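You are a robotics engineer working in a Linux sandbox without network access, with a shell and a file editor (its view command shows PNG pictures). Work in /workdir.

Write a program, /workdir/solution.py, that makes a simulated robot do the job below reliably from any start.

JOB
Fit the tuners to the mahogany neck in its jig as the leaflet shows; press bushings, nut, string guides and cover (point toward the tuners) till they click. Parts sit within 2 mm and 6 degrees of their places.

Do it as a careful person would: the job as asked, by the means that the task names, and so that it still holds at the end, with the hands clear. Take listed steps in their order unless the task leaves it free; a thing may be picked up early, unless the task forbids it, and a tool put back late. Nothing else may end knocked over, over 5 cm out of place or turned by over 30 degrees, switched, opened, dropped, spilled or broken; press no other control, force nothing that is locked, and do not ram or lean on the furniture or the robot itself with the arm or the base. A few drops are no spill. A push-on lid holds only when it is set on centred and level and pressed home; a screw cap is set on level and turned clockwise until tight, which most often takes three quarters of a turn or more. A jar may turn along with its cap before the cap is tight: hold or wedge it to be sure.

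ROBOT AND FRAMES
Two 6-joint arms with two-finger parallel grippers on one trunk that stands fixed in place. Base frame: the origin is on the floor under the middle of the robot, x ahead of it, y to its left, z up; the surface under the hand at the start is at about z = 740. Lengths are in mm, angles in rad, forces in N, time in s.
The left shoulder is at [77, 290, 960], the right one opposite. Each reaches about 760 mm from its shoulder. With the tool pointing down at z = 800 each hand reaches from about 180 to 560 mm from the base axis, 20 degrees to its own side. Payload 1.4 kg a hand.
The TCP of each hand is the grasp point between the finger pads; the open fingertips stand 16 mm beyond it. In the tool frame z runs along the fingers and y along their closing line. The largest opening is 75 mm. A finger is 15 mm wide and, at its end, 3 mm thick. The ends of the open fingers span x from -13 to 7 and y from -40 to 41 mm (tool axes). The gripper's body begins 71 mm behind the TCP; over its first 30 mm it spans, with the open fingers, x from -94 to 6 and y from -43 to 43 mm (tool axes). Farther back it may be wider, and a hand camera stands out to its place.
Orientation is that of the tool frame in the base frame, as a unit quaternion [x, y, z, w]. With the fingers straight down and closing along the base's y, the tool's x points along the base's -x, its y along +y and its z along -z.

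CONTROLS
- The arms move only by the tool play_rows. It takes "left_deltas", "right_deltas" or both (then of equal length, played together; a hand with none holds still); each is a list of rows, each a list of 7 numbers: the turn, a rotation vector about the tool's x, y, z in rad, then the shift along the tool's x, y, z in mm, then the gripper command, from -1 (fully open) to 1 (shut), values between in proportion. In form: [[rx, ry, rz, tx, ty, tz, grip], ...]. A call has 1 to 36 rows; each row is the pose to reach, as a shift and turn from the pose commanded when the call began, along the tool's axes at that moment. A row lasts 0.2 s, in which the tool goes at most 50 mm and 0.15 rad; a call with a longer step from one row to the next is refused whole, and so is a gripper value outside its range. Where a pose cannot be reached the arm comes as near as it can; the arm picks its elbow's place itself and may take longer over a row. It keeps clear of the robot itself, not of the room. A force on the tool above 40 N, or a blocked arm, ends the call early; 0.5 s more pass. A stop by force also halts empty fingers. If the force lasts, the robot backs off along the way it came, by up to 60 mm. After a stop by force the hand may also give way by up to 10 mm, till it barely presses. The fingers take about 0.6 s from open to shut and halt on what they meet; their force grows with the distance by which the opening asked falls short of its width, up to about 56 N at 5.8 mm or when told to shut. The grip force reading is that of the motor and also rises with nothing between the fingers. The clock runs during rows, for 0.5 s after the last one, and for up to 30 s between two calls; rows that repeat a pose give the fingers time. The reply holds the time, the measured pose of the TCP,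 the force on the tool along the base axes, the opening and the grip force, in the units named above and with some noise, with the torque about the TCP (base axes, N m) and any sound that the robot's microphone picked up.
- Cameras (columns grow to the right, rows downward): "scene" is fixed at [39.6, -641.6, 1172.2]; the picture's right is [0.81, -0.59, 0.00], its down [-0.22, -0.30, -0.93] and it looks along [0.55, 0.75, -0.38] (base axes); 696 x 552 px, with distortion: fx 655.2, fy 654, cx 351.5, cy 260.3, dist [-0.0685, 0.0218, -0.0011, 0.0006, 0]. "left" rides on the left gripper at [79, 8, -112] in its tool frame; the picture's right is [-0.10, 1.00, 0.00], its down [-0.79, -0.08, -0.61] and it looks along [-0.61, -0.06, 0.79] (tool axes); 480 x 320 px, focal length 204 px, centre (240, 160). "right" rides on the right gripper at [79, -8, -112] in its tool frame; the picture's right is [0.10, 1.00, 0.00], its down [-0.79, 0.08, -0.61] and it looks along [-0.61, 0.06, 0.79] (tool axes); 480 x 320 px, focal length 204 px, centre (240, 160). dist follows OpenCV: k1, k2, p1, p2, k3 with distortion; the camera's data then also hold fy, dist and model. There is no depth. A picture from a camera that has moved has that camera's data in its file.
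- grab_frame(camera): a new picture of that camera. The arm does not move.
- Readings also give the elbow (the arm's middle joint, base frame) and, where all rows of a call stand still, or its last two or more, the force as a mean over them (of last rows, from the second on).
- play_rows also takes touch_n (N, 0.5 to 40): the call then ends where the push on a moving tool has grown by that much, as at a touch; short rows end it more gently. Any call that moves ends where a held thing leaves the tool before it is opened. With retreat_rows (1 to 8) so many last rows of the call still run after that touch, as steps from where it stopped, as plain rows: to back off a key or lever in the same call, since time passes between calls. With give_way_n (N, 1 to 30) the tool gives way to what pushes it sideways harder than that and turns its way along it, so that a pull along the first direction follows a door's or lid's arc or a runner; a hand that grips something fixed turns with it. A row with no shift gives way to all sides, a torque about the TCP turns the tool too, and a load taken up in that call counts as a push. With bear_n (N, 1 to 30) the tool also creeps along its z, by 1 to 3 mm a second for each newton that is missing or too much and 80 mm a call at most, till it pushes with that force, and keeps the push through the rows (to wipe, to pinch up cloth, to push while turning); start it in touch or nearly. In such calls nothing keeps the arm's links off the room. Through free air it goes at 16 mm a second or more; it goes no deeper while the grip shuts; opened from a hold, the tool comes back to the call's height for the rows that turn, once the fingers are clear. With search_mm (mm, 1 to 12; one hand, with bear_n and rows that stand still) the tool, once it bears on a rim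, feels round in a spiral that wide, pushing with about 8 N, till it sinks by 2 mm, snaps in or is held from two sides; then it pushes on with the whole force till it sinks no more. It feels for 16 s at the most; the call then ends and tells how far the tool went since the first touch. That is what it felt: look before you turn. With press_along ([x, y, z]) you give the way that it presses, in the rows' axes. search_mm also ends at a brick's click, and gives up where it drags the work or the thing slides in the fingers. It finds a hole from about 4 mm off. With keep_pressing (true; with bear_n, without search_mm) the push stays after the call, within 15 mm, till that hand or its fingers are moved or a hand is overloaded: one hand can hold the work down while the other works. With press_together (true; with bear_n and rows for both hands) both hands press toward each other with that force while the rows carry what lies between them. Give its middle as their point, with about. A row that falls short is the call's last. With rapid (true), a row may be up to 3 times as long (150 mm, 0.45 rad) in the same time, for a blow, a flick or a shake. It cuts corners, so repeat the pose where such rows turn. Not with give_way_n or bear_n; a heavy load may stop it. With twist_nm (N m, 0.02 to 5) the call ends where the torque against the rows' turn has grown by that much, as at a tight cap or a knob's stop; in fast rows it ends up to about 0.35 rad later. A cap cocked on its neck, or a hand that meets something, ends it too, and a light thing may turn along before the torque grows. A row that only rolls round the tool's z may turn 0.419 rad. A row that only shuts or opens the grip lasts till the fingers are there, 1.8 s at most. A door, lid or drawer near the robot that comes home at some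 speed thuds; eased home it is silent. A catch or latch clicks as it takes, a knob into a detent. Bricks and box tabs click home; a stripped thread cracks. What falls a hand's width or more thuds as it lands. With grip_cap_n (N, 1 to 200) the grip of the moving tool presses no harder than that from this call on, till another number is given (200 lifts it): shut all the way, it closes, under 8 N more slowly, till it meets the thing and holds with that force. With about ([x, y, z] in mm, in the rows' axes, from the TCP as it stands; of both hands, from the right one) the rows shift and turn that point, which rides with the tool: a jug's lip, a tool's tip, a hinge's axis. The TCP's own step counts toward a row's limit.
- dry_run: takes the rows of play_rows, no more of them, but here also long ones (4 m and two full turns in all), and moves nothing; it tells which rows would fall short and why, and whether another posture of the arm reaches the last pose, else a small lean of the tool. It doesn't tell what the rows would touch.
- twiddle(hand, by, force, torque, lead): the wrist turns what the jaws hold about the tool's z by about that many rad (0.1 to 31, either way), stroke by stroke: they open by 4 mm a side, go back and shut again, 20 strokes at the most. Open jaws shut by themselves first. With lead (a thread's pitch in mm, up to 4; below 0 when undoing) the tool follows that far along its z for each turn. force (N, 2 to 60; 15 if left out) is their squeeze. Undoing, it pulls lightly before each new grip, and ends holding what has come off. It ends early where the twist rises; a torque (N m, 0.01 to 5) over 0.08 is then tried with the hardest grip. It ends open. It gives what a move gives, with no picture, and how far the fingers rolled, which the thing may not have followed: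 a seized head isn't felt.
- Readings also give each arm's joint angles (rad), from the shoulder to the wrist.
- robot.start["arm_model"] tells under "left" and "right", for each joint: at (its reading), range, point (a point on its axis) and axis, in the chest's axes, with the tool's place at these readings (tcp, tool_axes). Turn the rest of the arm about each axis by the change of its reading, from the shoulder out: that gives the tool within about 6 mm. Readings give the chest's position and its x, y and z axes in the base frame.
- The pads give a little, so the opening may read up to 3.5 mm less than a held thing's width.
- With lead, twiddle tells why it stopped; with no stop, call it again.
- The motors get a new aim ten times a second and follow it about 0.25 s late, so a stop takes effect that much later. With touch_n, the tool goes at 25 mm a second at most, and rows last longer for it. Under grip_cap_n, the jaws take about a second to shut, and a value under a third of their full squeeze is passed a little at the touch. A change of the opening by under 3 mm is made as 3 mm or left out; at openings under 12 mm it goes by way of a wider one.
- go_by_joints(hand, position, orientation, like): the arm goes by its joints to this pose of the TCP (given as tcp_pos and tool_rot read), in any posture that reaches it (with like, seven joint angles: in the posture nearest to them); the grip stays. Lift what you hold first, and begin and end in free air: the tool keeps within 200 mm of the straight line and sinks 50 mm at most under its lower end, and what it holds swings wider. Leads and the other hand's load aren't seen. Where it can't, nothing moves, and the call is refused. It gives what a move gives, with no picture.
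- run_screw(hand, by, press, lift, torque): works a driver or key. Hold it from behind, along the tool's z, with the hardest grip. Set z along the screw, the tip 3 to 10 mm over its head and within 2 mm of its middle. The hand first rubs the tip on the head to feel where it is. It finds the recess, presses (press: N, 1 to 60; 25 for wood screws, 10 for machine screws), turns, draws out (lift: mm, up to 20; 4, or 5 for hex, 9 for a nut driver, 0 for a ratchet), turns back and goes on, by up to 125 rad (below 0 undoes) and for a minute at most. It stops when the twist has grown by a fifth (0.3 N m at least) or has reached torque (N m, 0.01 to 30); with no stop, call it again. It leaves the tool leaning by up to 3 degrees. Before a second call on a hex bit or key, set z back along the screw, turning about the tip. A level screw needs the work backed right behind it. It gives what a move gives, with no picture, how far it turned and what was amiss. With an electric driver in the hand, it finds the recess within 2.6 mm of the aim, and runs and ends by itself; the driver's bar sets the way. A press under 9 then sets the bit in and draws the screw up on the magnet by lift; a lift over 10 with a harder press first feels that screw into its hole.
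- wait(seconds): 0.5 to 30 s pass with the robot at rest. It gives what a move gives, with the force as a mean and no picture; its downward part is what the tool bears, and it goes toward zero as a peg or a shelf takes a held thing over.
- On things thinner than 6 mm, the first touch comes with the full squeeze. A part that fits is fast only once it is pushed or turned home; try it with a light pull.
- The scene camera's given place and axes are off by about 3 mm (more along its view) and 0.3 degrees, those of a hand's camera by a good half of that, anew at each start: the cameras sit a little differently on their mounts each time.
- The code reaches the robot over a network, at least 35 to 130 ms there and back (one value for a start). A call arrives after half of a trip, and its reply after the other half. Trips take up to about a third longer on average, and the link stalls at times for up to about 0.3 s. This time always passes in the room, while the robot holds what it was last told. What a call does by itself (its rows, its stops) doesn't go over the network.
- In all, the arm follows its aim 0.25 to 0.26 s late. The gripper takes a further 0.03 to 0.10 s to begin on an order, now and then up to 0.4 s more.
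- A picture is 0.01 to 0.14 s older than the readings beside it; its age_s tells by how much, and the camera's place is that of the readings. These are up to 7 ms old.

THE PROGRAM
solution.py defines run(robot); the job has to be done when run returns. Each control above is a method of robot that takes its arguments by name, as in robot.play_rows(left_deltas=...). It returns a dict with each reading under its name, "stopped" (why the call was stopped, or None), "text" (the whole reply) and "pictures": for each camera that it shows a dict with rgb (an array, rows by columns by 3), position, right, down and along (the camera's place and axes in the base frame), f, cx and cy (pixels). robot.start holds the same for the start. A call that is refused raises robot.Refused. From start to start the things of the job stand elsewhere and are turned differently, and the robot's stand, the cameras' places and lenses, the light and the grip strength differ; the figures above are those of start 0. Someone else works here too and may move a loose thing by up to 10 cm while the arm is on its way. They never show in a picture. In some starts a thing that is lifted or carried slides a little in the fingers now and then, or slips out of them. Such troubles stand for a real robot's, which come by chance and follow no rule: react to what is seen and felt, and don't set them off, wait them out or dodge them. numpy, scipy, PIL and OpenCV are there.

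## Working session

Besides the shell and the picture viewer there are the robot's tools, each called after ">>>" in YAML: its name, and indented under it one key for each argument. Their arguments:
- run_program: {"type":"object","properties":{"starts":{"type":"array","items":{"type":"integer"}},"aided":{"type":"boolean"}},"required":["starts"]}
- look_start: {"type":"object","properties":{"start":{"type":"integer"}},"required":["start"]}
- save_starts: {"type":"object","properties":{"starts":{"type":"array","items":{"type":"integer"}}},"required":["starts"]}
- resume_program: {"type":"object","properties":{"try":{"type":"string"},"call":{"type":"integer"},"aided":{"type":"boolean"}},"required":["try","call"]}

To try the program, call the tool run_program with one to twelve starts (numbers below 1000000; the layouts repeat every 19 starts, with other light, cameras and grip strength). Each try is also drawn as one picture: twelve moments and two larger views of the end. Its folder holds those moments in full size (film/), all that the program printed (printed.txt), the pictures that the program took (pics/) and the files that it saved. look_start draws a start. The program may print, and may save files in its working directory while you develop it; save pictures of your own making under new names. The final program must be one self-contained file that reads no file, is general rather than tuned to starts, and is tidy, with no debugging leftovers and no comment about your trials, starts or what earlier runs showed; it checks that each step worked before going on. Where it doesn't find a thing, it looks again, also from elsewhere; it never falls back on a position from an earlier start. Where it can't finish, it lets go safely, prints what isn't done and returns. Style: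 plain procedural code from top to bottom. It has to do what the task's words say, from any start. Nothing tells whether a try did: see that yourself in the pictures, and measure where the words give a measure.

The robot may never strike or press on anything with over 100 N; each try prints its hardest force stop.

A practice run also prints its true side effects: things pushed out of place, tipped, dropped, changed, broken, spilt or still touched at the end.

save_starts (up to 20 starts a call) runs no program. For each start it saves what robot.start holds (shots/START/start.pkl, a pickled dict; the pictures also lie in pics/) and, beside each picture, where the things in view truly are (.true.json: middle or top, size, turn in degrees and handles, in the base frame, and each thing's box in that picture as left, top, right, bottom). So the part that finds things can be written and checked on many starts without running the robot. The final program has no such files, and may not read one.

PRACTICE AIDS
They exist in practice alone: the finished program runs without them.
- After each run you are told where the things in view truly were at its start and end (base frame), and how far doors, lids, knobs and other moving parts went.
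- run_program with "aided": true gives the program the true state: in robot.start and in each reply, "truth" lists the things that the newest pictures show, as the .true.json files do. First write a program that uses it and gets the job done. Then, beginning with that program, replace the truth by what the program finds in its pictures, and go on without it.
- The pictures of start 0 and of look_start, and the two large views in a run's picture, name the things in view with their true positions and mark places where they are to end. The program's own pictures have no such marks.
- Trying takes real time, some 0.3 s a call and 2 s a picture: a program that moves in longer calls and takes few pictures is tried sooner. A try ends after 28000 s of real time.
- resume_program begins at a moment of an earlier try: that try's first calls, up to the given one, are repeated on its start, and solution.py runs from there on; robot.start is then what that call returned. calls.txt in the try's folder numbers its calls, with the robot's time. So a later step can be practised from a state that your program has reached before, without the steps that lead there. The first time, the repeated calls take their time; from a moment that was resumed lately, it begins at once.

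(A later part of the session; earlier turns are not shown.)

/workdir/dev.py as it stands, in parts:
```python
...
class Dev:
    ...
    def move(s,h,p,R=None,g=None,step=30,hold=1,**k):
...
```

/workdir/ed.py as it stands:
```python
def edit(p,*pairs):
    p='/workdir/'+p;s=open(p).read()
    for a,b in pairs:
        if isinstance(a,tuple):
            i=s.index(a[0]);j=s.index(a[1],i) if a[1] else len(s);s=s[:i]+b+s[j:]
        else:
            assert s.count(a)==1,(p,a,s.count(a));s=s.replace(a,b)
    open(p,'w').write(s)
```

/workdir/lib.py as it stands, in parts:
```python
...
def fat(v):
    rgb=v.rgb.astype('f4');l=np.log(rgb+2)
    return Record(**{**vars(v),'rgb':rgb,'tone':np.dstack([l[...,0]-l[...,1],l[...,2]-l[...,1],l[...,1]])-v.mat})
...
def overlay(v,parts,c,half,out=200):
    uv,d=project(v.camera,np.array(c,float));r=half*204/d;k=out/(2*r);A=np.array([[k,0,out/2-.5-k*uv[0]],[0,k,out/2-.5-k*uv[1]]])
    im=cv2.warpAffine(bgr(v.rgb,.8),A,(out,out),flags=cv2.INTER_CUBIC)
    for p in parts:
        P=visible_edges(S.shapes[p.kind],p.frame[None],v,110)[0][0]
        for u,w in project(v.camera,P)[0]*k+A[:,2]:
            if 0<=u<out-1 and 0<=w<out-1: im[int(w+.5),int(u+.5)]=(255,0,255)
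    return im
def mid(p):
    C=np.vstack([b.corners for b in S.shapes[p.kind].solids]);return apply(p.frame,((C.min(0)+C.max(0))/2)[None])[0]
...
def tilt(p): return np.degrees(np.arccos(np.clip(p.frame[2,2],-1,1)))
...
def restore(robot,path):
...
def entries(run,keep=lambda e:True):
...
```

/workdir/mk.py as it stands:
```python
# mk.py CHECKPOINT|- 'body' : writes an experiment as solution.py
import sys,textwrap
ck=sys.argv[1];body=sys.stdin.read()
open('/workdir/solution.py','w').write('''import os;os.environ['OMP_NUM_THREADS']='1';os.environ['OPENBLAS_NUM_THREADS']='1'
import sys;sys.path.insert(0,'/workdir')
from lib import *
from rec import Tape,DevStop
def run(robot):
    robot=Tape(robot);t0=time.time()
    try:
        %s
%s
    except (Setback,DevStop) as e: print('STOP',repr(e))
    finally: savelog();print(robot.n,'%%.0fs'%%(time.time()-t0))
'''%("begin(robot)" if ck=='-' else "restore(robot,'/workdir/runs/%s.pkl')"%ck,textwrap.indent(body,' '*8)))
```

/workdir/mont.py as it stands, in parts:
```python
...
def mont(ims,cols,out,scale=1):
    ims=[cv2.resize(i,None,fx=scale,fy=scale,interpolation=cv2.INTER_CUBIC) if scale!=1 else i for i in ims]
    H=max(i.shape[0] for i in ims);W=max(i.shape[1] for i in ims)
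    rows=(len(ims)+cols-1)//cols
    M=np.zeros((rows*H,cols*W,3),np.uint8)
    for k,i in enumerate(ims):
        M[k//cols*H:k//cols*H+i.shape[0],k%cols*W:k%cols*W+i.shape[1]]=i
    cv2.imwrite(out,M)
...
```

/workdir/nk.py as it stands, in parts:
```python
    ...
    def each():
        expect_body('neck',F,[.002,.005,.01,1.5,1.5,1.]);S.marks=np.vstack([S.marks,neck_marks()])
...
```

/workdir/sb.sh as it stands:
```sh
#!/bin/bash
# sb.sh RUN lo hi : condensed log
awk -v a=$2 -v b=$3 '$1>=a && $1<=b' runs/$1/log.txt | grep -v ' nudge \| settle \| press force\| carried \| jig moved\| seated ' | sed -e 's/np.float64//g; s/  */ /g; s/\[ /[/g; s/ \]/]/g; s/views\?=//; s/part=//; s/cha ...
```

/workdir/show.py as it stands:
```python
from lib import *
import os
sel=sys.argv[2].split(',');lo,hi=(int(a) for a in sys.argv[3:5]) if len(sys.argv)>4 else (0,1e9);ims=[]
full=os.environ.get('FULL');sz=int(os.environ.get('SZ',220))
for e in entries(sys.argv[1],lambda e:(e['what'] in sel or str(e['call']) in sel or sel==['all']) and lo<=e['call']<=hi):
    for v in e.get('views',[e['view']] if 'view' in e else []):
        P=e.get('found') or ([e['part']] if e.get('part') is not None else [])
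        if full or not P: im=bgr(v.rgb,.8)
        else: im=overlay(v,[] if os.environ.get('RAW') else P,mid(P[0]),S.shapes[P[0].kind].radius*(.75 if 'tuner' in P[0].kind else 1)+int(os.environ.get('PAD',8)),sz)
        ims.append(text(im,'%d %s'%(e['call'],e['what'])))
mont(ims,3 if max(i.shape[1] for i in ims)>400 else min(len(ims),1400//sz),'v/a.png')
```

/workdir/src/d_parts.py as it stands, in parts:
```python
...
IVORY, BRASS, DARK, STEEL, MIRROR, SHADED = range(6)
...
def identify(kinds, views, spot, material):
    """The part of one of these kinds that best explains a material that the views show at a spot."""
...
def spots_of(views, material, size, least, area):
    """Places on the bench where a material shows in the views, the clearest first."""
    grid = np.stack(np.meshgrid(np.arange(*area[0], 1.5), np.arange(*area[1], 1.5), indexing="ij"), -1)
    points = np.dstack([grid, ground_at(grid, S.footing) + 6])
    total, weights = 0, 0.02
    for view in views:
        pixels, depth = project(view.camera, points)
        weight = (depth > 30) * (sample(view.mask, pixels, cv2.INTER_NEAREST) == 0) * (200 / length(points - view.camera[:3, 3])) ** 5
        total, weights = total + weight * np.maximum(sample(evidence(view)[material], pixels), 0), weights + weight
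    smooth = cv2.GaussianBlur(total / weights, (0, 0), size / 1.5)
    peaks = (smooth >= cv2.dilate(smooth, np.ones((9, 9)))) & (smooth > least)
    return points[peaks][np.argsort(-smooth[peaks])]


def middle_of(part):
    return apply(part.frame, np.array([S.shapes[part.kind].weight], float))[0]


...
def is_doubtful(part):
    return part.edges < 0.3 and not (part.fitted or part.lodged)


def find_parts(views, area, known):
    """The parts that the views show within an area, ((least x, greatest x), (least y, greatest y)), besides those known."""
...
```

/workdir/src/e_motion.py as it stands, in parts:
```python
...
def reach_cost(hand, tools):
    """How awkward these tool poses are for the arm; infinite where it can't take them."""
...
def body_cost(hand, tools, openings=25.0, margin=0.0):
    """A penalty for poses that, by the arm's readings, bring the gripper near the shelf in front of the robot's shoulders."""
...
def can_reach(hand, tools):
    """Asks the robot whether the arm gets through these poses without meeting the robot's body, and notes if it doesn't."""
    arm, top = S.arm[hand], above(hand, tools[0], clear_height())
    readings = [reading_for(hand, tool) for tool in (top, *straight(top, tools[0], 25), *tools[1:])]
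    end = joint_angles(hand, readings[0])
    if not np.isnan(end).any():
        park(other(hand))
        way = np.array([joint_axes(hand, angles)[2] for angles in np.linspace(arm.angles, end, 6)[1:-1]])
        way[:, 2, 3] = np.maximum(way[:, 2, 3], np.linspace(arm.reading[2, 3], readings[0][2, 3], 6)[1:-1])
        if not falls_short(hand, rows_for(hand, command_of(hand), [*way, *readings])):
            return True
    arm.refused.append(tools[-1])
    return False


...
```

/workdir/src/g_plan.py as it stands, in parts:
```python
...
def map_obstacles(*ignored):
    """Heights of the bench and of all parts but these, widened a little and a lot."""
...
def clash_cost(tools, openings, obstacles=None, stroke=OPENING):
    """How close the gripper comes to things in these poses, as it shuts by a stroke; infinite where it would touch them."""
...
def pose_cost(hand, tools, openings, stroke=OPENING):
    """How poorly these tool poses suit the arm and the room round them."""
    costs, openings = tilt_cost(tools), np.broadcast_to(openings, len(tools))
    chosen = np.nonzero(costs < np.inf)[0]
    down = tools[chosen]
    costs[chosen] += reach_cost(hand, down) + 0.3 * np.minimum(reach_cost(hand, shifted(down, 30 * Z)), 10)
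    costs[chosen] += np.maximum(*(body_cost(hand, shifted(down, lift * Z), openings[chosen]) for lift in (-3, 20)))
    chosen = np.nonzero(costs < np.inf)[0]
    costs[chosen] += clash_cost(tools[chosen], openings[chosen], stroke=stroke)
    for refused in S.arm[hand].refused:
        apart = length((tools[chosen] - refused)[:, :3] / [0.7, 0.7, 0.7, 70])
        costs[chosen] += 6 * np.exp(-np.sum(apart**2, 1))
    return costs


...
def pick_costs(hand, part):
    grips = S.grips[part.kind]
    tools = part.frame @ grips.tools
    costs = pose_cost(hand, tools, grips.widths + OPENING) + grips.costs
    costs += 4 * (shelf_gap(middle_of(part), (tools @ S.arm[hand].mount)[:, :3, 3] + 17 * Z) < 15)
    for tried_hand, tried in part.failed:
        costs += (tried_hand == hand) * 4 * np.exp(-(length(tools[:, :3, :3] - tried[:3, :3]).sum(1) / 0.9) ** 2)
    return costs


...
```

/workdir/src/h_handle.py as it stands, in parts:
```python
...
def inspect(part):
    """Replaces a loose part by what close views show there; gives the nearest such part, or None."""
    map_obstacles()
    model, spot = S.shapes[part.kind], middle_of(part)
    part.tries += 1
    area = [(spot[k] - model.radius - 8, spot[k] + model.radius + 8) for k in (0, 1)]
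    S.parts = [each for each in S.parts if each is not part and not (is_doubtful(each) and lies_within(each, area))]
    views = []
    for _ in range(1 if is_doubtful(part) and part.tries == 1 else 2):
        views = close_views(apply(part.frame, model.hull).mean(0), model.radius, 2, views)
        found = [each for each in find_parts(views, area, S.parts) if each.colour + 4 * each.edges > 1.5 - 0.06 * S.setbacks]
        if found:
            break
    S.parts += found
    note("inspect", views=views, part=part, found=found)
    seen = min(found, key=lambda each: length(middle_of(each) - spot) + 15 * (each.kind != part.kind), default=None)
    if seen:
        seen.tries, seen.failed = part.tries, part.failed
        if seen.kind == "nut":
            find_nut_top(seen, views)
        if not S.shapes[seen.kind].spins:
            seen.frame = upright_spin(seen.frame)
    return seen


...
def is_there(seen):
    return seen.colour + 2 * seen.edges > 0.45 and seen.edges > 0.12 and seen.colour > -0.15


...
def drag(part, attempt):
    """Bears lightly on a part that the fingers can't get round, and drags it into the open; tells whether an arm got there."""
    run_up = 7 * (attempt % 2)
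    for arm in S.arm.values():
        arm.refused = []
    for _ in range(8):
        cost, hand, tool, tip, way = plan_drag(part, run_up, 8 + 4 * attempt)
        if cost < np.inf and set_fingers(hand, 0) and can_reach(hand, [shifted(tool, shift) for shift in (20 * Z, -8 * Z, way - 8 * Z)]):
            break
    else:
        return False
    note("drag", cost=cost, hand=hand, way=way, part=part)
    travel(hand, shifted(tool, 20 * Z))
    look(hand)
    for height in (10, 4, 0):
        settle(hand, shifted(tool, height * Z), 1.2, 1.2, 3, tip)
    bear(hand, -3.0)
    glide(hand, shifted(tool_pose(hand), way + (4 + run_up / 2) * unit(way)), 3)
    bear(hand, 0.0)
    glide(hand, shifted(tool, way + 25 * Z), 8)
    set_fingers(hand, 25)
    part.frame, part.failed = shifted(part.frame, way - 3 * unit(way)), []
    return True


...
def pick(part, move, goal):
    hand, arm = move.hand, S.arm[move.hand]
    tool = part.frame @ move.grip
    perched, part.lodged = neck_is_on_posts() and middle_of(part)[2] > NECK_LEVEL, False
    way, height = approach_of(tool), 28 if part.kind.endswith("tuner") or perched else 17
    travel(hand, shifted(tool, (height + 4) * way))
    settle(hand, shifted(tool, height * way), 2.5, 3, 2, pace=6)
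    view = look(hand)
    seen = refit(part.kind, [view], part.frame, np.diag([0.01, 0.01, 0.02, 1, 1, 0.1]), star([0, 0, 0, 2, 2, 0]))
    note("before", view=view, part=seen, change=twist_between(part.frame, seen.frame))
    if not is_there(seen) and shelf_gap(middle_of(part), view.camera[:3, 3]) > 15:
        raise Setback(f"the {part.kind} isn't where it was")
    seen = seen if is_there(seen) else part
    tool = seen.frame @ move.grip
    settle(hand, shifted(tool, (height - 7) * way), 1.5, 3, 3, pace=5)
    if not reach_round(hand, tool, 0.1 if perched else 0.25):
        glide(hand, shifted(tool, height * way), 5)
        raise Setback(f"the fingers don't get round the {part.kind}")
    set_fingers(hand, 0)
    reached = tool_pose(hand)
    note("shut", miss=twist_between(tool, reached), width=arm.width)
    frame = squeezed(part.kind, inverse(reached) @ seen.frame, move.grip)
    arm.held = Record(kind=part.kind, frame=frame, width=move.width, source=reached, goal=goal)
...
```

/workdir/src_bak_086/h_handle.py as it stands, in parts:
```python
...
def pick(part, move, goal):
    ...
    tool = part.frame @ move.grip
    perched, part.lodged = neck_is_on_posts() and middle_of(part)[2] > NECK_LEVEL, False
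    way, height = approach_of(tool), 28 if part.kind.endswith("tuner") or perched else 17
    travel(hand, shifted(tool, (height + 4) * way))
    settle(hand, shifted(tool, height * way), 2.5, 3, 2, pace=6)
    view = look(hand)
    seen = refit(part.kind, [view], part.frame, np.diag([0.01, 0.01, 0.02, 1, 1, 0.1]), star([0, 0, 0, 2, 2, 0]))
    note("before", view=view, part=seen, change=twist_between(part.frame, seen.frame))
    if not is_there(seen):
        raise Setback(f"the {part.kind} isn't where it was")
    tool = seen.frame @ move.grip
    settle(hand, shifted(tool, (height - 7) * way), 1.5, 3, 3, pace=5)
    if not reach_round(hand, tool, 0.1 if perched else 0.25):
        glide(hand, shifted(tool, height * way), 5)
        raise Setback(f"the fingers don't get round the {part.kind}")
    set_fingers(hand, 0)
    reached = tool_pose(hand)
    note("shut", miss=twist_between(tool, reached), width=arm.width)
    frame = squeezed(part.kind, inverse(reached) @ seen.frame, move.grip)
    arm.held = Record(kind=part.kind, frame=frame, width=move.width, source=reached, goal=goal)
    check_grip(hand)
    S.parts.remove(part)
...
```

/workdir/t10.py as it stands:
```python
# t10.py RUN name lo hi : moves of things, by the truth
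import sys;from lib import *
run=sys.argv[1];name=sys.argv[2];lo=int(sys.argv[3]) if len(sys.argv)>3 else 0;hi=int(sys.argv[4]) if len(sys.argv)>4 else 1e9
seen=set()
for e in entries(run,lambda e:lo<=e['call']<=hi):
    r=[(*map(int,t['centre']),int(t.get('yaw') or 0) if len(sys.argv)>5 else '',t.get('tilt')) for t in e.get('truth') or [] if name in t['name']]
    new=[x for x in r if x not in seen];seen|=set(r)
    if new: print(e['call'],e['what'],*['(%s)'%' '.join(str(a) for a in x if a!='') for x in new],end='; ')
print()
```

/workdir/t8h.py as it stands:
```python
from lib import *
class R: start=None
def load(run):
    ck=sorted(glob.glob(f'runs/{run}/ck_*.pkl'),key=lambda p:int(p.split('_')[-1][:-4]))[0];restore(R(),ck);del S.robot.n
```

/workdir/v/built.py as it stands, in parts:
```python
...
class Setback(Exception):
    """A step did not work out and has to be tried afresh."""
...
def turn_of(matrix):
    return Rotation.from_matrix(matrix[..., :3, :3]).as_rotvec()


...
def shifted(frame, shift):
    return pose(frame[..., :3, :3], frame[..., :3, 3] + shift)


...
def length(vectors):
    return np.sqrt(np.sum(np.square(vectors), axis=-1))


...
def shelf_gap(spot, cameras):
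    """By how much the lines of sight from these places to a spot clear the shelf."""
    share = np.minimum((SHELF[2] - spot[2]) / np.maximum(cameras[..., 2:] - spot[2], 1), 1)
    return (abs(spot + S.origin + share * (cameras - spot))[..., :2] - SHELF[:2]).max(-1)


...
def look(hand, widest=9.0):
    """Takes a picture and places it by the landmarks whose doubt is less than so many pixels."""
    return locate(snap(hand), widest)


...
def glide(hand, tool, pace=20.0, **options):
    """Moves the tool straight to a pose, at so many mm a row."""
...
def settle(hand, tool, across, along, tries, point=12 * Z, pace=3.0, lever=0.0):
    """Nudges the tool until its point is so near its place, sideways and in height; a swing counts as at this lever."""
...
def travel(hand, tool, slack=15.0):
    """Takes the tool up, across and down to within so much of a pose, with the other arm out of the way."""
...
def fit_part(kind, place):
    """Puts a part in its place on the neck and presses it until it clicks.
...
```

>>> resume_program:
  try: "runs/086_start59"
  call: 1162
  aided: true

```text
start 59: the program crashed; ended at 4133 s after 2384 calls; force stops 0; side effects: none; picture: runs/088_start59/film.png
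truly, at the start (base frame, mm): mahogany neck middle [483.0, 54.0, 777.0], turned -89.0 degrees; bass side tuner middle [189.0, -406.0, 761.0], turned 96.0 degrees; bass side tuner middle [268.0, -287.0, 767.0], turned -23.0 degrees; bass side tuner middle [509.0, -311.0, 758.0], turned -26.0 degrees; treble side tuner middle [252.0, -386.0, 767.0], turned -178.0 degrees; treble side tuner middle [345.0, -394.0, 767.0], turned 90.0 degrees; treble side tuner middle [463.0, -431.0, 767.0], turned -159.0 degrees; tuner bushing middle [246.0, 16.0, 744.0], turned -74.0 degrees; tuner bushing middle [247.0, -118.0, 744.0], turned 151.0 degrees; tuner bushing middle [229.0, 106.0, 753.0], turned 141.0 degrees; tuner bushing middle [182.0, -117.0, 746.0], turned 107.0 degrees; tuner bushing middle [212.0, -167.0, 753.0], turned -90.0 degrees; tuner bushing middle [179.0, -181.0, 744.0], turned -90.0 degrees; bone nut middle [214.0, 244.0, 751.0], turned 86.0 degrees; string guide middle [243.0, 180.0, 744.0], turned 127.0 degrees; string guide middle [244.0, 64.0, 744.0], turned -90.0 degrees
truly, at the end (base frame, mm): mahogany neck middle [343.0, 71.0, 783.0], turned -90.0 degrees; bass side tuner middle [378.0, -130.0, 777.0], turned -90.0 degrees; treble side tuner middle [307.0, -209.0, 777.0], turned 90.0 degrees; treble side tuner middle [307.0, -169.0, 777.0], turned 90.0 degrees; treble side tuner middle [307.0, -130.0, 777.0], turned 90.0 degrees; tuner bushing middle [322.0, -166.0, 783.0], turned -139.0 degrees; tuner bushing middle [364.0, -126.0, 783.0], turned -43.0 degrees; tuner bushing middle [364.0, -166.0, 783.0], turned -90.0 degrees; tuner bushing middle [322.0, -126.0, 783.0], turned 44.0 degrees; bone nut middle [343.0, -63.0, 795.0], turned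 -90.0 degrees; truss rod cover middle [143.0, 195.0, 745.0], turned -152.0 degrees; string guide middle [243.0, 180.0, 744.0], turned 127.0 degrees; string guide middle [244.0, 64.0, 744.0], turned -90.0 degrees; fittings board middle [212.0, 20.0, 748.0], turned -90.0 degrees; neck jig middle [342.0, 72.0, 755.0], turned -90.0 degrees; tuner board middle [345.0, -355.0, 744.0], turned -90.0 degrees
the cover: the cover isn't in the fingers as it should be
the cover: no loose cover is in sight
the cover: no loose cover is in sight
the cover: no loose cover is in sight
the cover: no arm gets at the cover
the cover: no arm gets at the cover
the cover: no arm gets at the cover
the cover: no arm gets at the cover
the cover: no arm gets at the cover
the cover: no arm gets at the cover
the cover: no arm gets at the cover
the cover: no arm gets at the cover
the cover: no arm gets at the cover
the cover: no arm gets at the cover
3546 1164s
Traceback (most recent call last):
  File "solution.py", line 9, in run
    accomplish(*STEPS[S.done])
    ~~~~~~~~~~^^^^^^^^^^^^^^^^
  File "/workdir/src/z_run.py", line 69, in accomplish
    raise Defeat
lib.Defeat
```

```bash
cd /workdir && ./sb.sh 088_start59 1162 3000 200 | grep -v "dry_run\|tap\|press " | cut -c1-200 | head -60
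```

```text
1172 inspect m70/0,m107/16 <cover [-168.2 362.2 742.9] t0 c0.91 e0.79> found=<cover [-163. 359. 742.3] t38 c0.87 e0.58>
1198 plan move=None
1200 drag cost=22.37 hand=left way=[-0. -8. 0.] <cover [-163. 359. 742.3] t38 c0.87 e0.58>
1224 inspect m82/17,m305/115 <cover [-163. 354. 742.3] t38 c0.87 e0.58> found=<cover [-175.7 375. 740.2] t0 c0.71 e0.22>
1228 plan left width=37.20 direct=False cost=22.21
1232 >> play_rows left hand out of reach, approached as far as the arm can: row 3 (row 3: the arm would meet the robot's body; short by 16.0 mm and 0.0 rad)
1235 before m25/0 <cover [-175.7 375. 740.2] t0 c1.00 e1.00> ch=[0. 0. 0. 0. 0. 0.]
1241 shut miss=[-0.1 0.4 -0.1 -1.2 1.8 0.2] width=0.00
1241 lost width=0.00 at=[-169.1 376.9 759.]
1241 setback the cover isn't in the fingers as it should be
1273 recount m196/62,m328/169,m346/246,m267/77 found=<guide [-103.6 353.3 741.5] t73 c0.82 e0.26>,<guide [-183. 454.7 740.3] t15 c0.93 e0.13>,<guide [-183.2 436.2 740.3] t16 c0.90 e0.14>,<guide [-197.
1283 measure m53/34,m135/12 <cover [1.4 77.5 783.] t9 c-0.62 e0.23> off=[8.3 -3.2 -0.2 0. 1.7 4.6]
1419 recount m44/0,m0/0,m0/0,m145/103,m204/120,m334/117,m244/85,m161/66,m226/120,m143/34,m293/87,m130/8,m73/1,m31/0,m25/0,m14/0,m299/53,m171/50,m259/119,m0/0,m0/0,m251/67,m124/38,m153/6,m167/0,m200/10
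1419 setback no loose cover is in sight
1440 measure m46/30,m130/11 <cover [2. 78.2 783.] t10 c-0.64 e0.22> off=[8.4 -6. -0.3 0.6 2.4 4.6]
1587 recount m117/50,m59/9,m190/145,m166/47,m217/47,m216/38,m220/58,m310/159,m217/82,m205/49,m101/0,m105/6,m53/0,m73/3,m126/50,m211/3,m213/136,m168/27,m312/91,m24/0,m19/0,m252/72,m264/76,m197/66,m223/
1597 inspect m150/48,m135/20 <cover [-185. 228.3 750.2] t66 c0.65 e0.16> found=
1617 recount m161/47,m233/70,m325/129,m160/54 found=<cover [-193.6 222.1 748.9] t180 c0.32 e0.24>,<cover [-193.6 260.3 748.9] t180 c0.27 e0.24>,<guide [-96.6 225. 741.5] t73 c0.83 e0.17>,<guide [-87.5
1628 inspect m170/24,m136/39 <cover [-193.6 222.1 748.9] t180 c0.32 e0.24> found=
1649 recount m152/64,m219/72,m314/116,m160/60 found=<guide [-97.5 224.8 741.5] t73 c0.74 e0.19>,<guide [-104.4 355.4 741.5] t73 c0.80 e0.21>,<guide [45.1 100.1 754.6] t41 c0.37 e0.28>
1659 inspect m93/12,m133/17 <cover [-185.2 295.5 749.] t65 c0.67 e0.15> found=
1679 recount m220/67,m296/105,m349/183,m265/69 found=<cover [-195.1 260.9 748.7] t65 c0.73 e0.20>,<cover [-195.1 231.1 748.9] t65 c0.66 e0.20>,<cover [-195.1 203.8 749.7] t66 c0.65 e0.21>,<guide [-103
1689 inspect m129/19,m73/0 <cover [-195.1 203.8 749.7] t66 c0.65 e0.21> found=
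1710 recount m307/106,m169/76,m156/49,m234/66 found=<guide [-97.5 224.8 741.5] t73 c0.78 e0.15>,<guide [-200.3 75.1 741.5] t73 c0.74 e0.14>
1720 inspect m161/55,m134/20 <cover [-195.1 260.9 748.7] t65 c0.73 e0.20> found=
1740 recount m182/62,m260/84,m319/151,m188/60 found=<cover [-183.5 239.1 749.8] t64 c0.65 e0.19>,<cover [-195.4 308. 748.9] t68 c0.70 e0.20>,<guide [-97. 224.5 741.5] t73 c0.76 e0.18>,<guide [-197.1 2
1750 inspect m71/0,m139/22 <cover [-183.5 239.1 749.8] t64 c0.65 e0.19> found=
1770 recount m166/53,m239/71,m311/132,m185/73 found=<cover [-196.1 220.6 745.6] t66 c0.86 e0.26>,<cover [-196.1 262.5 747.] t67 c0.90 e0.25>,<cover [-193.2 326.2 748.9] t180 c0.21 e0.25>,<guide [-98.4
1781 inspect m127/17,m148/42 <cover [-196.1 220.6 745.6] t66 c0.86 e0.26> found=
1801 recount m158/64,m227/76,m314/114,m158/56 found=<guide [-98.1 225. 741.5] t73 c0.81 e0.19>,<guide [34.1 103.8 754.3] t13 c0.34 e0.35>,<guide [-199. 93.6 741.5] t73 c0.71 e0.12>
1811 inspect m98/15,m127/19 <cover [-196.1 262.5 747.] t67 c0.90 e0.25> found=
1831 recount m169/51,m258/85,m326/161,m194/63 found=<cover [-195.5 225.2 749.5] t64 c0.76 e0.21>,<cover [-195.4 170.8 750.2] t64 c0.71 e0.21>,<cover [-195.6 318.5 748.6] t65 c0.78 e0.19>,<cover [-184.
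1841 inspect m127/14,m64/0 <cover [-195.4 170.8 750.2] t64 c0.71 e0.21> found=
1862 recount m273/87,m203/66,m157/35,m244/57 found=<guide [-97.5 224.5 741.5] t73 c0.87 e0.14>
1871 inspect m166/58,m129/15 <cover [-195.5 225.2 749.5] t64 c0.76 e0.21> found=
1891 recount m164/50,m217/60,m327/130,m161/56 found=<cover [-196.5 249.2 748.4] t64 c0.94 e0.28>,<cover [-193.5 221.3 748.9] t180 c0.31 e0.26>,<cover [-192.9 311.5 740.] t0 c0.19 e0.35>,<guide [-98.4 
1913 inspect m92/13,m190/35,m174/0,m91/12 <cover [-192.9 311.5 740.] t0 c0.19 e0.35> found=
1933 recount m147/57,m283/82,m366/217,m298/71 found=<cover [-194.1 356.8 748.6] t73 c0.51 e0.19>,<guide [-97.2 224.4 741.5] t73 c0.71 e0.18>,<guide [-193.3 317.6 741.5] t73 c1.06 e0.13>
1944 inspect m162/19,m138/39 <cover [-193.5 221.3 748.9] t180 c0.31 e0.26> found=
1965 recount m155/64,m219/71,m325/127,m158/56 found=<guide [-97.9 226.5 741.5] t73 c0.64 e0.21>,<guide [-199.8 143.6 741.5] t73 c1.04 e0.20>
1975 inspect m103/15,m140/23 <cover [-196.5 249.2 748.4] t64 c0.94 e0.28> found=
1995 recount m164/49,m224/54,m315/137,m170/56 found=<cover [-184.7 226.7 753.] t64 c0.64 e0.20>,<cover [-196.4 328.5 745.4] t64 c0.85 e0.20>,<cover [-196.1 273.3 746.2] t67 c0.90 e0.24>,<guide [-97. 2
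2005 inspect m132/18,m74/0 <cover [-184.7 226.7 753.] t64 c0.64 e0.20> found=
2025 recount m160/47,m223/65,m320/125,m187/84 found=<cover [-193.6 239. 748.9] t180 c0.29 e0.24>,<guide [-98.1 223.9 741.5] t73 c0.84 e0.16>,<guide [-200.9 321.1 741.5] t73 c1.10 e0.13>,<guide [-200.7
2036 inspect m88/3,m165/23 <cover [-193.6 239. 748.9] t180 c0.29 e0.24> found=
2056 recount m169/53,m232/65,m314/138,m170/60 found=<cover [-196.5 324.1 748.3] t64 c0.88 e0.24>,<cover [-193.6 245.5 748.9] t180 c0.32 e0.26>,<cover [-193.6 281.5 748.9] t180 c0.27 e0.23>,<guide [-98
2067 inspect m83/1,m168/25 <cover [-193.6 245.5 748.9] t180 c0.32 e0.26> found=
2087 recount m168/50,m225/53,m318/138,m172/60 found=<cover [-195.9 302.9 746.1] t67 c0.84 e0.21>,<cover [-196. 274.2 746.9] t64 c0.89 e0.21>,<cover [-185.1 234.7 750.] t64 c0.77 e0.28>,<cover [-184.6 
2097 inspect m73/0,m131/18 <cover [-185.1 234.7 750.] t64 c0.77 e0.28> found=
2117 recount m163/50,m226/66,m321/136,m167/56 found=<cover [-196.1 278.4 745.5] t65 c0.82 e0.24>,<cover [-184.5 221.1 755.6] t69 c0.72 e0.30>,<cover [-193.1 323.3 748.9] t180 c0.18 e0.26>,<guide [-97.
2127 inspect m76/0,m133/18 <cover [-184.5 221.1 755.6] t69 c0.72 e0.30> found=
2148 recount m318/121,m157/56,m160/63,m223/80 found=<guide [-97.8 225.2 741.5] t73 c0.75 e0.18>
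2159 inspect m81/0,m131/19 <cover [-196.1 278.4 745.5] t65 c0.82 e0.24> found=
2179 recount m188/52,m269/86,m334/168,m235/78 found=<cover [-195.2 246.2 748.5] t66 c0.69 e0.20>,<cover [-195.1 183.8 749.9] t66 c0.64 e0.21>,<cover [-194.9 306.2 748.3] t68 c0.61 e0.22>,<cover [-193.
2179 setback no loose cover is in sight
2200 measure m75/60,m212/62 <cover [1.1 77.7 781.6] t9 c-0.85 e0.15> off=[4.5 8.1 -0.2 -0.2 2.2 3.1]
2210 inspect m84/0,m126/14 <cover [-195.1 183.8 749.9] t66 c0.64 e0.21> found=
2231 recount m288/100,m202/53,m162/52,m233/55 found=<guide [-97.8 224.3 741.5] t73 c0.88 e0.14>
2241 inspect m157/51,m129/16 <cover [-195.2 246.2 748.5] t66 c0.69 e0.20> found=
2261 recount m165/47,m236/68,m310/135,m181/69 found=<cover [-184.9 213.1 750.8] t65 c0.67 e0.25>,<cover [-185.2 254.5 749.2] t64 c0.75 e0.28>,<cover [-185.2 280.3 749.4] t64 c0.72 e0.29>,<cover [-185.
```

```bash
cd /workdir && python t10.py 088_start59 cover 1162 1280; FULL=1 python show.py 088_start59 before,inspect 1200 1240; sed -n '/^1200 drag/,/^1224/p' runs/088_start59/log.txt | cut -c1-170 | head -40
```

```text
1172 inspect (176 192 746 40); 1224 inspect (164 198 745 0); 1241 shut (146 197 745 0); 
1200 drag cost=22.37 hand=left way=[-0. -8.  0.] part=<cover [-163.   359.   742.3] t38 c0.87 e0.58>
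1203 settle miss=[  1.5  -0.2 -10.1] across=1.20 q3=2.42 swing=-0.18
1204 nudge ask=0,37,6,-46,2,-4 got=0,41,7,-52,0,-5 surplus=[-0.  -0.2 -0.1  1.1  0.4  0.9]
1204 settle miss=[-0.3  0.4  0.5] across=1.20 q3=2.42 swing=-0.07
1204 settle miss=[-0.3  0.4  0.5] across=1.20 q3=2.42 swing=-0.07
1204 settle miss=[-0.3  0.4 -5.5] across=1.20 q3=2.42 swing=-0.07
1205 nudge ask=0,22,3,-23,1,-2 got=1,24,1,-21,2,0 surplus=[-0.2 -0.2  0.1  1.5  0.7  1.1]
1205 settle miss=[0.4 0.2 0.2] across=1.20 q3=2.42 swing=0.19
1205 settle miss=[0.4 0.2 0.2] across=1.20 q3=2.42 swing=0.19
1205 settle miss=[ 0.4  0.2 -3.8] across=1.20 q3=2.42 swing=0.19
1206 nudge ask=-3,14,3,-18,0,0 got=-1,7,2,-12,1,0 surplus=[-0.1 -0.1 -0.1  0.3  0.6 -0.6]
1206 settle miss=[-1.   0.2 -1.8] across=1.20 q3=2.43 swing=-0.05
1207 nudge ask=2,6,3,-8,0,0 got=3,0,0,-4,-1,0 surplus=[ 0.1  0.1  0.1 -0.4  1.9 -2. ]
1207 settle miss=[-1.   1.  -1.5] across=1.20 q3=2.43 swing=0.18
1208 nudge ask=-3,6,3,-5,0,0 got=-5,10,2,-14,-2,0 surplus=[ 0.3  0.3 -0.1 -2.   1.8 -0.4]
1208 settle miss=[-1.1  0.8  1.5] across=1.20 q3=2.43 swing=0.15
1214   >> dry_run left hand would fall short: row 2, 3 (row 2: the arm would meet the robot's body; short by 13.0 mm and 0.314 rad; another posture of the arm reaches the
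1224 inspect views=m82/17,m305/115 part=<cover [-163.   354.   742.3] t38 c0.87 e0.58> found=<cover [-175.7  375.   740.2] t0 c0.71 e0.22>
```

View /workdir/v/a.png

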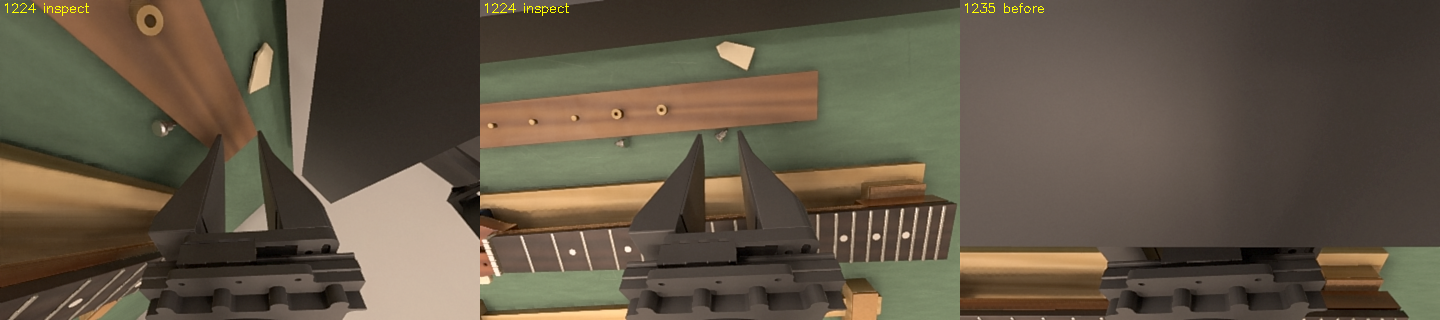

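```bash
cd /workdir && python t10.py 064_start2 cover 1700 1900; sed -n '/^def views_on/,/^def spots_of/p' src/d_parts.py; python - <<'E'
from t8h import *
load('086_start59')
restore(R(),'runs/086_start59/ck_1162.pkl')
e=[e for e in entries('088_start59',lambda e:e['what']=='inspect' and e['call']==1224)][0]
vs=[fat(v) for v in e['views']]
p=e['found'][0]
ims=[overlay(v,[p],mid(p),45,340) for v in vs]
for v in vs:
    q=identify(['cover'],[v],np.array([-179,364,746.]),IVORY);print(q.frame[:3,3],q.edges,q.colour,mid(q),tilt(q))
    ims.append(overlay(v,[q],mid(p),45,340))
q=identify(['cover'],vs,np.array([-179,364,746.]),IVORY);print(q.frame[:3,3],q.edges,q.colour)
print(spots_of(vs,IVORY,5,0.18,[(-190,-136),(327,381)]))
mont(ims,4,'v/a.png')
E
```

```text
1720 plan (177 192 746 40); 1749 inspect (172 197 745 0); 
def views_on(views, spot, count=3):
    """The few views that show a spot best."""
    showing = [view for view in views if in_sight(view, spot, 6)]
    return sorted(showing, key=lambda view: length(view.camera[:3, 3] - spot) + 60 * (not in_sight(view, spot, 25)))[:count]


def new_part(kind, frame, **facts):
    """A part is fitted once it is in its place, and lodged if it is stuck there askew."""
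    return Record(kind=kind, frame=frame, fitted=False, lodged=False, tries=0, failed=[], **facts)


def identify(kinds, views, spot, material):
    """The part of one of these kinds that best explains a material that the views show at a spot."""
    best = None
    for kind in kinds:
        model = S.shapes[kind]
        frames, level = rough_poses(model, views, spot, model.anchors[material], 16)
        prior = np.where(level[:, None, None], np.diag([3e4, 3e4, 0, 0, 0, 0]), np.diag([8.0, 8, 0, 0, 0, 0]))
        frames = refine(model, views, frames, prior)
        score, colour, edges = appraise(model, views, frames)
        skin = apply(frames, model.skin[:, :3])
        under = np.max([ground_at(skin + step) for step in (X, Y, -X, -Y)], 0)
        propped = np.any((skin[..., 2] < under + 1.5) & (under > under.min(1, keepdims=True) + 1), 1)
        score -= abs(score) * (np.where(level, 0, np.where(propped, 0.03, 0.12)) + 0.05 * np.maximum(abs(resting_lift(model, frames)) - 1, 0))
        k = score.argmax()
        if best is None or score[k] > best.score:
            best = new_part(kind, frames[k], score=score[k], colour=colour[k], edges=edges[k])
    return best


def spots_of(views, material, size, least, area):
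[-178.29  367.63  740.16] 0.5963470832060062 0.9723100603898456 [-178.68  366.71  744.61] 0.371960155529052
[-177.8   367.15  740.05] 0.730315531363668 1.0137598796437648 [-178.19  366.26  744.5 ] 0.04154594054839259
[-177.86  367.24  740.41] 0.6430835725912813 0.9911411999790349
[[-176.5  379.5  746. ]]
```

View /workdir/v/a.png

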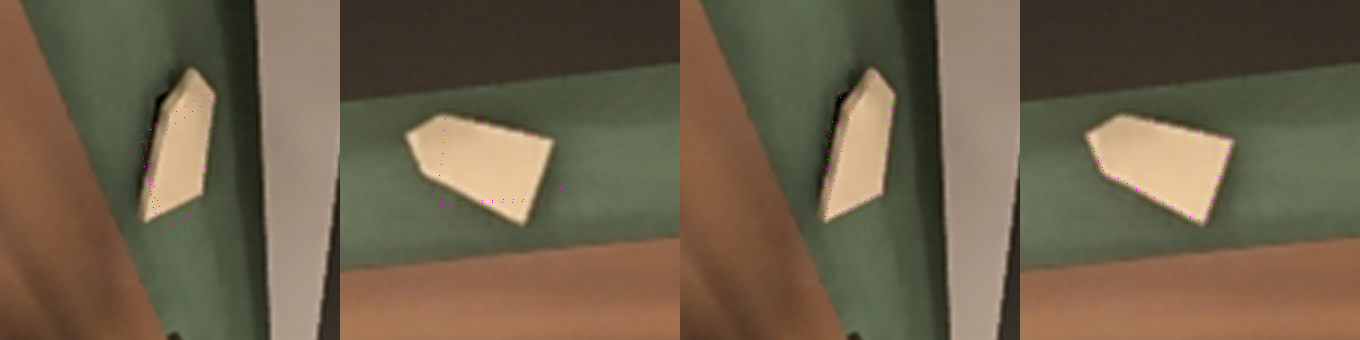

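```bash
cd /workdir && python - <<'E'
from ed import edit
edit('src/d_parts.py',
('''    smooth = cv2.GaussianBlur(total / weights, (0, 0), size / 1.5)
''','''    smooth = cv2.GaussianBlur(total / weights, (0, 0), size / 1.5, borderType=cv2.BORDER_CONSTANT)
'''))
edit('src/g_plan.py',
('''    for refused in S.arm[hand].refused:
        apart = length((tools[chosen] - refused)[:, :3] / [0.7, 0.7, 0.7, 70])
        costs[chosen] += 6 * np.exp(-np.sum(apart**2, 1))
''','''    for refused, width in S.arm[hand].refused:
        apart = length((tools[chosen] - refused)[:, :3] / [0.7, 0.7, 0.7, 70])
        costs[chosen] += 6 * np.exp(-np.sum(apart**2, 1)) * (openings[chosen] > width - 12)
'''),
('''    costs += 4 * (shelf_gap(middle_of(part), (tools @ S.arm[hand].mount)[:, :3, 3] + 17 * Z) < 15)
''','''    costs += np.clip(20 - shelf_gap(middle_of(part), (tools @ S.arm[hand].mount)[:, :3, 3] + 17 * Z), 0, 25)
'''))
edit('src/e_motion.py',('arm.refused.append(tools[-1])','arm.refused.append((tools[-1], arm.width))'))
edit('src/h_handle.py',
('''    for arm in S.arm.values():
        arm.refused = []
    for _ in range(8):
        cost, hand, tool, tip, way''','''    for _ in range(8):
        cost, hand, tool, tip, way'''),
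('''    area = [(spot[k] - model.radius - 8, spot[k] + model.radius + 8) for k in (0, 1)]''','''    area = [(spot[k] - model.radius - 10, spot[k] + model.radius + 10) for k in (0, 1)]'''),
('''        if found:
            break
    S.parts += found''','''        if any(each.kind == "guide" or not is_doubtful(each) for each in found):
            break
    S.parts += found'''))
E
grep -n "refused" src/*.py | cut -c1-160
python - <<'E'
from t8h import *
restore(R(),'runs/086_start59/ck_1162.pkl')
for a in S.arm.values(): a.refused=[]
e=[e for e in entries('088_start59',lambda e:e['what']=='inspect' and e['call']==1224)][0]
vs=[fat(v) for v in e['views']]
S.parts=[p for p in S.parts if p.kind!='cover']
f=find_parts(vs,[(-190,-136),(327,381)],S.parts);p=f[0];print(p.frame[:3,3],p.edges,np.degrees(turn_of(p.frame)))
e0=[e for e in entries('088_start59',lambda e:e['what']=='inspect' and e['call']==1172)][0]
for p in (e0['found'][0],p):
  p.failed=[];map_obstacles(p)
  for hand in HANDS:
    c=pick_costs(hand,p);g=S.grips['cover'];tools=p.frame@g.tools
    print(hand,np.sum(c<np.inf))
    for k in np.argsort(c)[:6]:
        t=tools[k]
        print('  %.1f w%.0f'%(c[k],g.widths[k]),'z',t[:3,2].round(2),'y',t[:3,1].round(2),'gap %.0f'%shelf_gap(mid(p),(t@S.arm[hand].mount)[:3,3]+17*Z),'room %.0f'%(17-6*np.sqrt(body_cost(hand,t[None],g.widths[k]+7))[0]),'clash %.1f'%clash_cost(t[None],g.widths[k]+7)[0],'reach %.1f'%reach_cost(hand,t[None])[0])
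E
```

```text
src/a_base.py:228:                             load=0.0, grip=-1.0, held=None, mat=None, gaps=np.zeros((6, 8)), refused=[])
src/e_motion.py:315:    arm.refused.append((tools[-1], arm.width))
src/g_plan.py:123:    for refused, width in S.arm[hand].refused:
src/g_plan.py:124:        apart = length((tools[chosen] - refused)[:, :3] / [0.7, 0.7, 0.7, 70])
src/z_run.py:64:                arm.refused = []
[-177.86  367.24  740.41] 0.6420416292060422 [  0.3    0.19 -24.45]
left 1
  22.3 w37 z [-0.28  0.41 -0.87] y [0.64 0.75 0.15] gap 12 room 1 clash 0.5 reach 0.0
  inf w37 z [-0.71  0.52  0.47] y [-0.64 -0.75 -0.15] gap 86 room 17 clash inf reach inf
  inf w37 z [-0.68  0.47  0.56] y [-0.64 -0.75 -0.15] gap 74 room 17 clash inf reach inf
  inf w37 z [-0.68  0.47  0.56] y [-0.64 -0.75 -0.15] gap 73 room 17 clash inf reach inf
  inf w37 z [-0.68  0.47  0.56] y [-0.64 -0.75 -0.15] gap 72 room 17 clash inf reach inf
  inf w37 z [-0.68  0.47  0.56] y [-0.64 -0.75 -0.15] gap 75 room 17 clash inf reach inf
right 8
  24.0 w37 z [-0.28  0.41 -0.87] y [0.64 0.75 0.15] gap 6 room 6 clash 0.5 reach 0.1
  24.0 w37 z [-0.35  0.32 -0.88] y [0.57 0.82 0.08] gap 7 room 7 clash 0.9 reach 0.2
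  25.3 w37 z [-0.28  0.41 -0.87] y [0.64 0.75 0.15] gap 4 room 4 clash 0.3 reach 0.1
  26.5 w37 z [-0.28  0.41 -0.87] y [0.64 0.75 0.15] gap 5 room 4 clash 0.3 reach 0.1
  27.8 w37 z [-0.28  0.41 -0.87] y [0.64 0.75 0.15] gap 4 room 3 clash 0.0 reach 0.1
  31.6 w37 z [-0.2   0.36 -0.91] y [0.64 0.75 0.15] gap 0 room 4 clash 1.0 reach 0.1
left 23
  21.4 w37 z [-0.58  0.1  -0.81] y [0.16 0.99 0.01] gap 11 room 14 clash 1.4 reach 0.0
  22.9 w37 z [-0.58  0.1  -0.81] y [0.16 0.99 0.01] gap 10 room 12 clash 1.0 reach 0.0
  24.8 w37 z [-0.5   0.09 -0.86] y [0.16 0.99 0.01] gap 5 room 15 clash 0.5 reach 0.0
  25.9 w37 z [-0.5   0.09 -0.86] y [0.16 0.99 0.01] gap 4 room 15 clash 2.6 reach 0.0
  26.5 w37 z [-0.5   0.09 -0.86] y [0.16 0.99 0.01] gap 3 room 12 clash 0.3 reach 0.0
  27.0 w37 z [-0.48  0.15 -0.86] y [0.28 0.96 0.  ] gap 5 room 9 clash 1.2 reach 0.0
right 39
  28.7 w36 z [-0.46  0.21 -0.86] y [0.41 0.91 0.  ] gap 2 room 8 clash 0.3 reach 1.6
  29.0 w36 z [-0.46  0.21 -0.86] y [0.41 0.91 0.  ] gap 2 room 8 clash 0.9 reach 1.6
  29.6 w36 z [-0.46  0.21 -0.86] y [0.41 0.91 0.  ] gap 1 room 8 clash 1.5 reach 1.6
  29.8 w36 z [-0.46  0.21 -0.86] y [0.41 0.91 0.  ] gap 2 room 8 clash 0.1 reach 1.6
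  31.5 w37 z [-0.48  0.15 -0.86] y [0.28 0.96 0.  ] gap 2 room 13 clash 1.2 reach 3.9
  31.5 w37 z [-0.48  0.15 -0.86] y [0.28 0.96 0.  ] gap 2 room 13 clash 0.1 reach 3.9
```

```bash
cd /workdir && python - <<'E'
from ed import edit
edit('src/g_plan.py',
('''    costs += np.clip(20 - shelf_gap(middle_of(part), (tools @ S.arm[hand].mount)[:, :3, 3] + 17 * Z), 0, 25)
''','''    costs += np.clip(4 - shelf_gap(middle_of(part), (tools @ S.arm[hand].mount)[:, :3, 3]) / 5, 0, 8)
'''))
edit('src/h_handle.py',
('''    travel(hand, shifted(tool, (height + 4) * way))
    settle(hand, shifted(tool, height * way), 2.5, 3, 2, pace=6)
    view = look(hand)
''','''    ahead = np.clip(45 - 1.8 * shelf_gap(middle_of(part), (tool @ arm.mount)[:3, 3]), 0, 55)  # so as to see past the shelf
    lookout = shifted(tool, height * way + ahead * (X + 0.4 * Z))
    travel(hand, shifted(lookout, 4 * way))
    settle(hand, lookout, 2.5, 3, 2, pace=6)
    view = look(hand)
'''),
('''    if not is_there(seen) and shelf_gap(middle_of(part), view.camera[:3, 3]) > 15:
        raise Setback(f"the {part.kind} isn't where it was")
    seen = seen if is_there(seen) else part
    tool = seen.frame @ move.grip
''','''    if not is_there(seen):
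        raise Setback(f"the {part.kind} isn't where it was")
    tool = seen.frame @ move.grip
    if ahead > 5:
        glide(hand, shifted(tool, height * way), 5)
'''))
E
sed -n '/^def fetch/,/^def sits_well/p' src/h_handle.py; python mk.py 086_start59/ck_1162 <<'E'
for a in S.arm.values(): a.refused=[]
S.setbacks=0
fit_part('cover',(0,74,7.9))
E
```

```text
def fetch(kind, goal):
    """Gets a loose part of this kind into a hand, in a grip that serves to bring it to the goal."""
    part = find_loose(kind, goal[:3, 3])
    for attempt, detour in enumerate((3.5, 5, 7, 10, 14, 20)):
        move, stuck = feasible_move(part, goal, detour), part.lodged
        note("plan", move=move)
        awkward = move is None or (move.cost > 45 and attempt % 3 < 2)
        if stuck or not awkward or not drag(part, attempt + S.setbacks % 2):
            if move is None:
                part.lodged = False
                raise Setback(f"no arm gets at the {kind}")
            set_fingers(move.hand, move.width + OPENING)
            pick(part, move, goal)
            if move.direct and not stuck:
                return move.hand
            part = set_aside(move.hand)
        S.missed_at, part = middle_of(part), inspect(part)
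        if part is None or part.kind != kind:
            raise Setback(f"the {kind} isn't where it was put")
        S.missed_at = None
    raise Setback(f"the {kind} won't come to hand")


def sits_well(frame, goal, round_part, across, low, high, lean):
```

>>> resume_program:
  try: "runs/086_start59"
  call: 1162
  aided: true

```text
start 59: the program ran to its end; ended at 1614 s after 109 calls; force stops 0; side effects: none; picture: runs/089_start59/film.png
truly, at the start (base frame, mm): mahogany neck middle [483.0, 54.0, 777.0], turned -89.0 degrees; bass side tuner middle [189.0, -406.0, 761.0], turned 96.0 degrees; bass side tuner middle [268.0, -287.0, 767.0], turned -23.0 degrees; bass side tuner middle [509.0, -311.0, 758.0], turned -26.0 degrees; treble side tuner middle [252.0, -386.0, 767.0], turned -178.0 degrees; treble side tuner middle [345.0, -394.0, 767.0], turned 90.0 degrees; treble side tuner middle [463.0, -431.0, 767.0], turned -159.0 degrees; tuner bushing middle [246.0, 16.0, 744.0], turned -74.0 degrees; tuner bushing middle [247.0, -118.0, 744.0], turned 151.0 degrees; tuner bushing middle [229.0, 106.0, 753.0], turned 141.0 degrees; tuner bushing middle [182.0, -117.0, 746.0], turned 107.0 degrees; tuner bushing middle [212.0, -167.0, 753.0], turned -90.0 degrees; tuner bushing middle [179.0, -181.0, 744.0], turned -90.0 degrees; bone nut middle [214.0, 244.0, 751.0], turned 86.0 degrees; string guide middle [243.0, 180.0, 744.0], turned 127.0 degrees; string guide middle [244.0, 64.0, 744.0], turned -90.0 degrees
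truly, at the end (base frame, mm): mahogany neck middle [343.0, 71.0, 783.0], turned -90.0 degrees; bass side tuner middle [378.0, -129.0, 777.0], turned -90.0 degrees; bass side tuner middle [378.0, -209.0, 777.0], turned -90.0 degrees; bass side tuner middle [378.0, -169.0, 777.0], turned -90.0 degrees; treble side tuner middle [307.0, -209.0, 777.0], turned 90.0 degrees; treble side tuner middle [307.0, -169.0, 777.0], turned 90.0 degrees; treble side tuner middle [307.0, -129.0, 777.0], turned 90.0 degrees; tuner bushing middle [322.0, -166.0, 783.0], turned -139.0 degrees; tuner bushing middle [364.0, -206.0, 783.0], turned -83.0 degrees; tuner bushing middle [364.0, -126.0, 783.0], turned -43.0 degrees; tuner bushing middle [364.0, -166.0, 783.0], turned -90.0 degrees; tuner bushing middle [322.0, -206.0, 783.0], turned -70.0 degrees; tuner bushing middle [322.0, -126.0, 783.0], turned 44.0 degrees; bone nut middle [343.0, -63.0, 795.0], turned -90.0 degrees; truss rod cover middle [343.0, -93.0, 783.0], turned -90.0 degrees; string guide middle [243.0, 180.0, 744.0], turned 127.0 degrees
1271 73s
```

```bash
cd /workdir && ./sb.sh 089_start59 1162 3000 200 | grep -v "dry_run\|tap\|press " | cut -c1-200 | head -40;  python t10.py 089_start59 cover 1162 1680
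```

```text
1172 inspect m65/0,m100/16 <cover [-168.2 362.2 742.9] t0 c0.91 e0.79> found=<cover [-163. 359.2 742.3] t38 c0.90 e0.55>
1176 plan right width=37.20 direct=False cost=25.58
1181 before m206/99 <cover [-163. 359.3 742.3] t38 c0.89 e0.60> ch=[0. 0.1 0.2 0. 0.1 0.]
1190 shut miss=[0.4 0.2 0.3 0.6 1.8 2.] width=35.90
1197 held m207/3 <cover [2.8 -297.4 757.8] t53 c0.94 e0.62> ch=[0.2 -0.1 -0.2 -0.4 -0.2 -0.2]
1200 aside off=[0.1 0.8 0. 0.8 -0.3 0.5] <cover [2.7 -296.1 745.4] t53 c0.00 e0.00>
1212 inspect m202/0,m37/0 <cover [3.5 -296.4 745.9] t52 c0.00 e1.00> found=<cover [3.2 -297.6 740.6] t0 c1.01 e0.59>
1214 plan right width=18.00 direct=True cost=2.82
1219 before m54/0 <cover [2.9 -298.2 740.6] t0 c0.87 e0.68> ch=[-0. 0. -0.3 -0.3 -0.6 0.]
1225 shut miss=[0.3 -0. -0.3 0.7 -1.4 -1.4] width=15.90
1232 held m125/17 <cover [1.9 77. 790.6] t0 c0.78 e0.47> ch=[0.5 0. 0. -0.1 0.2 -0.]
1235 sink z=3.84
1251 measure m66/51,m222/49 <cover [1.3 75.7 780.5] t1 c0.95 e0.64> off=[-0. -1.2 0.4 -0. -0.4 2.2]
1251 pressplan hand=right cost=-0.50 yaw=0 pitch=5
1262 touch <cover [1.3 75.7 780.5] t1 c0.00 e1.00> miss=[0.2 -0.2 -1.6]
1268 >> play_rows heard: snap
1172 inspect (176 192 746 40); 1190 shut (177 193 747 40); 1197 held (343 -469 762 55); 1200 aside (344 -468 750 54); 1212 inspect (346 -466 745 0); 1225 shut (345 -466 745 1); 1232 held (344 -92 795 4); 1234 tap (343 -93 786 4); 1235 sink (343 -93 787 4); 1251 measure (343 -93 784 0); 
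```

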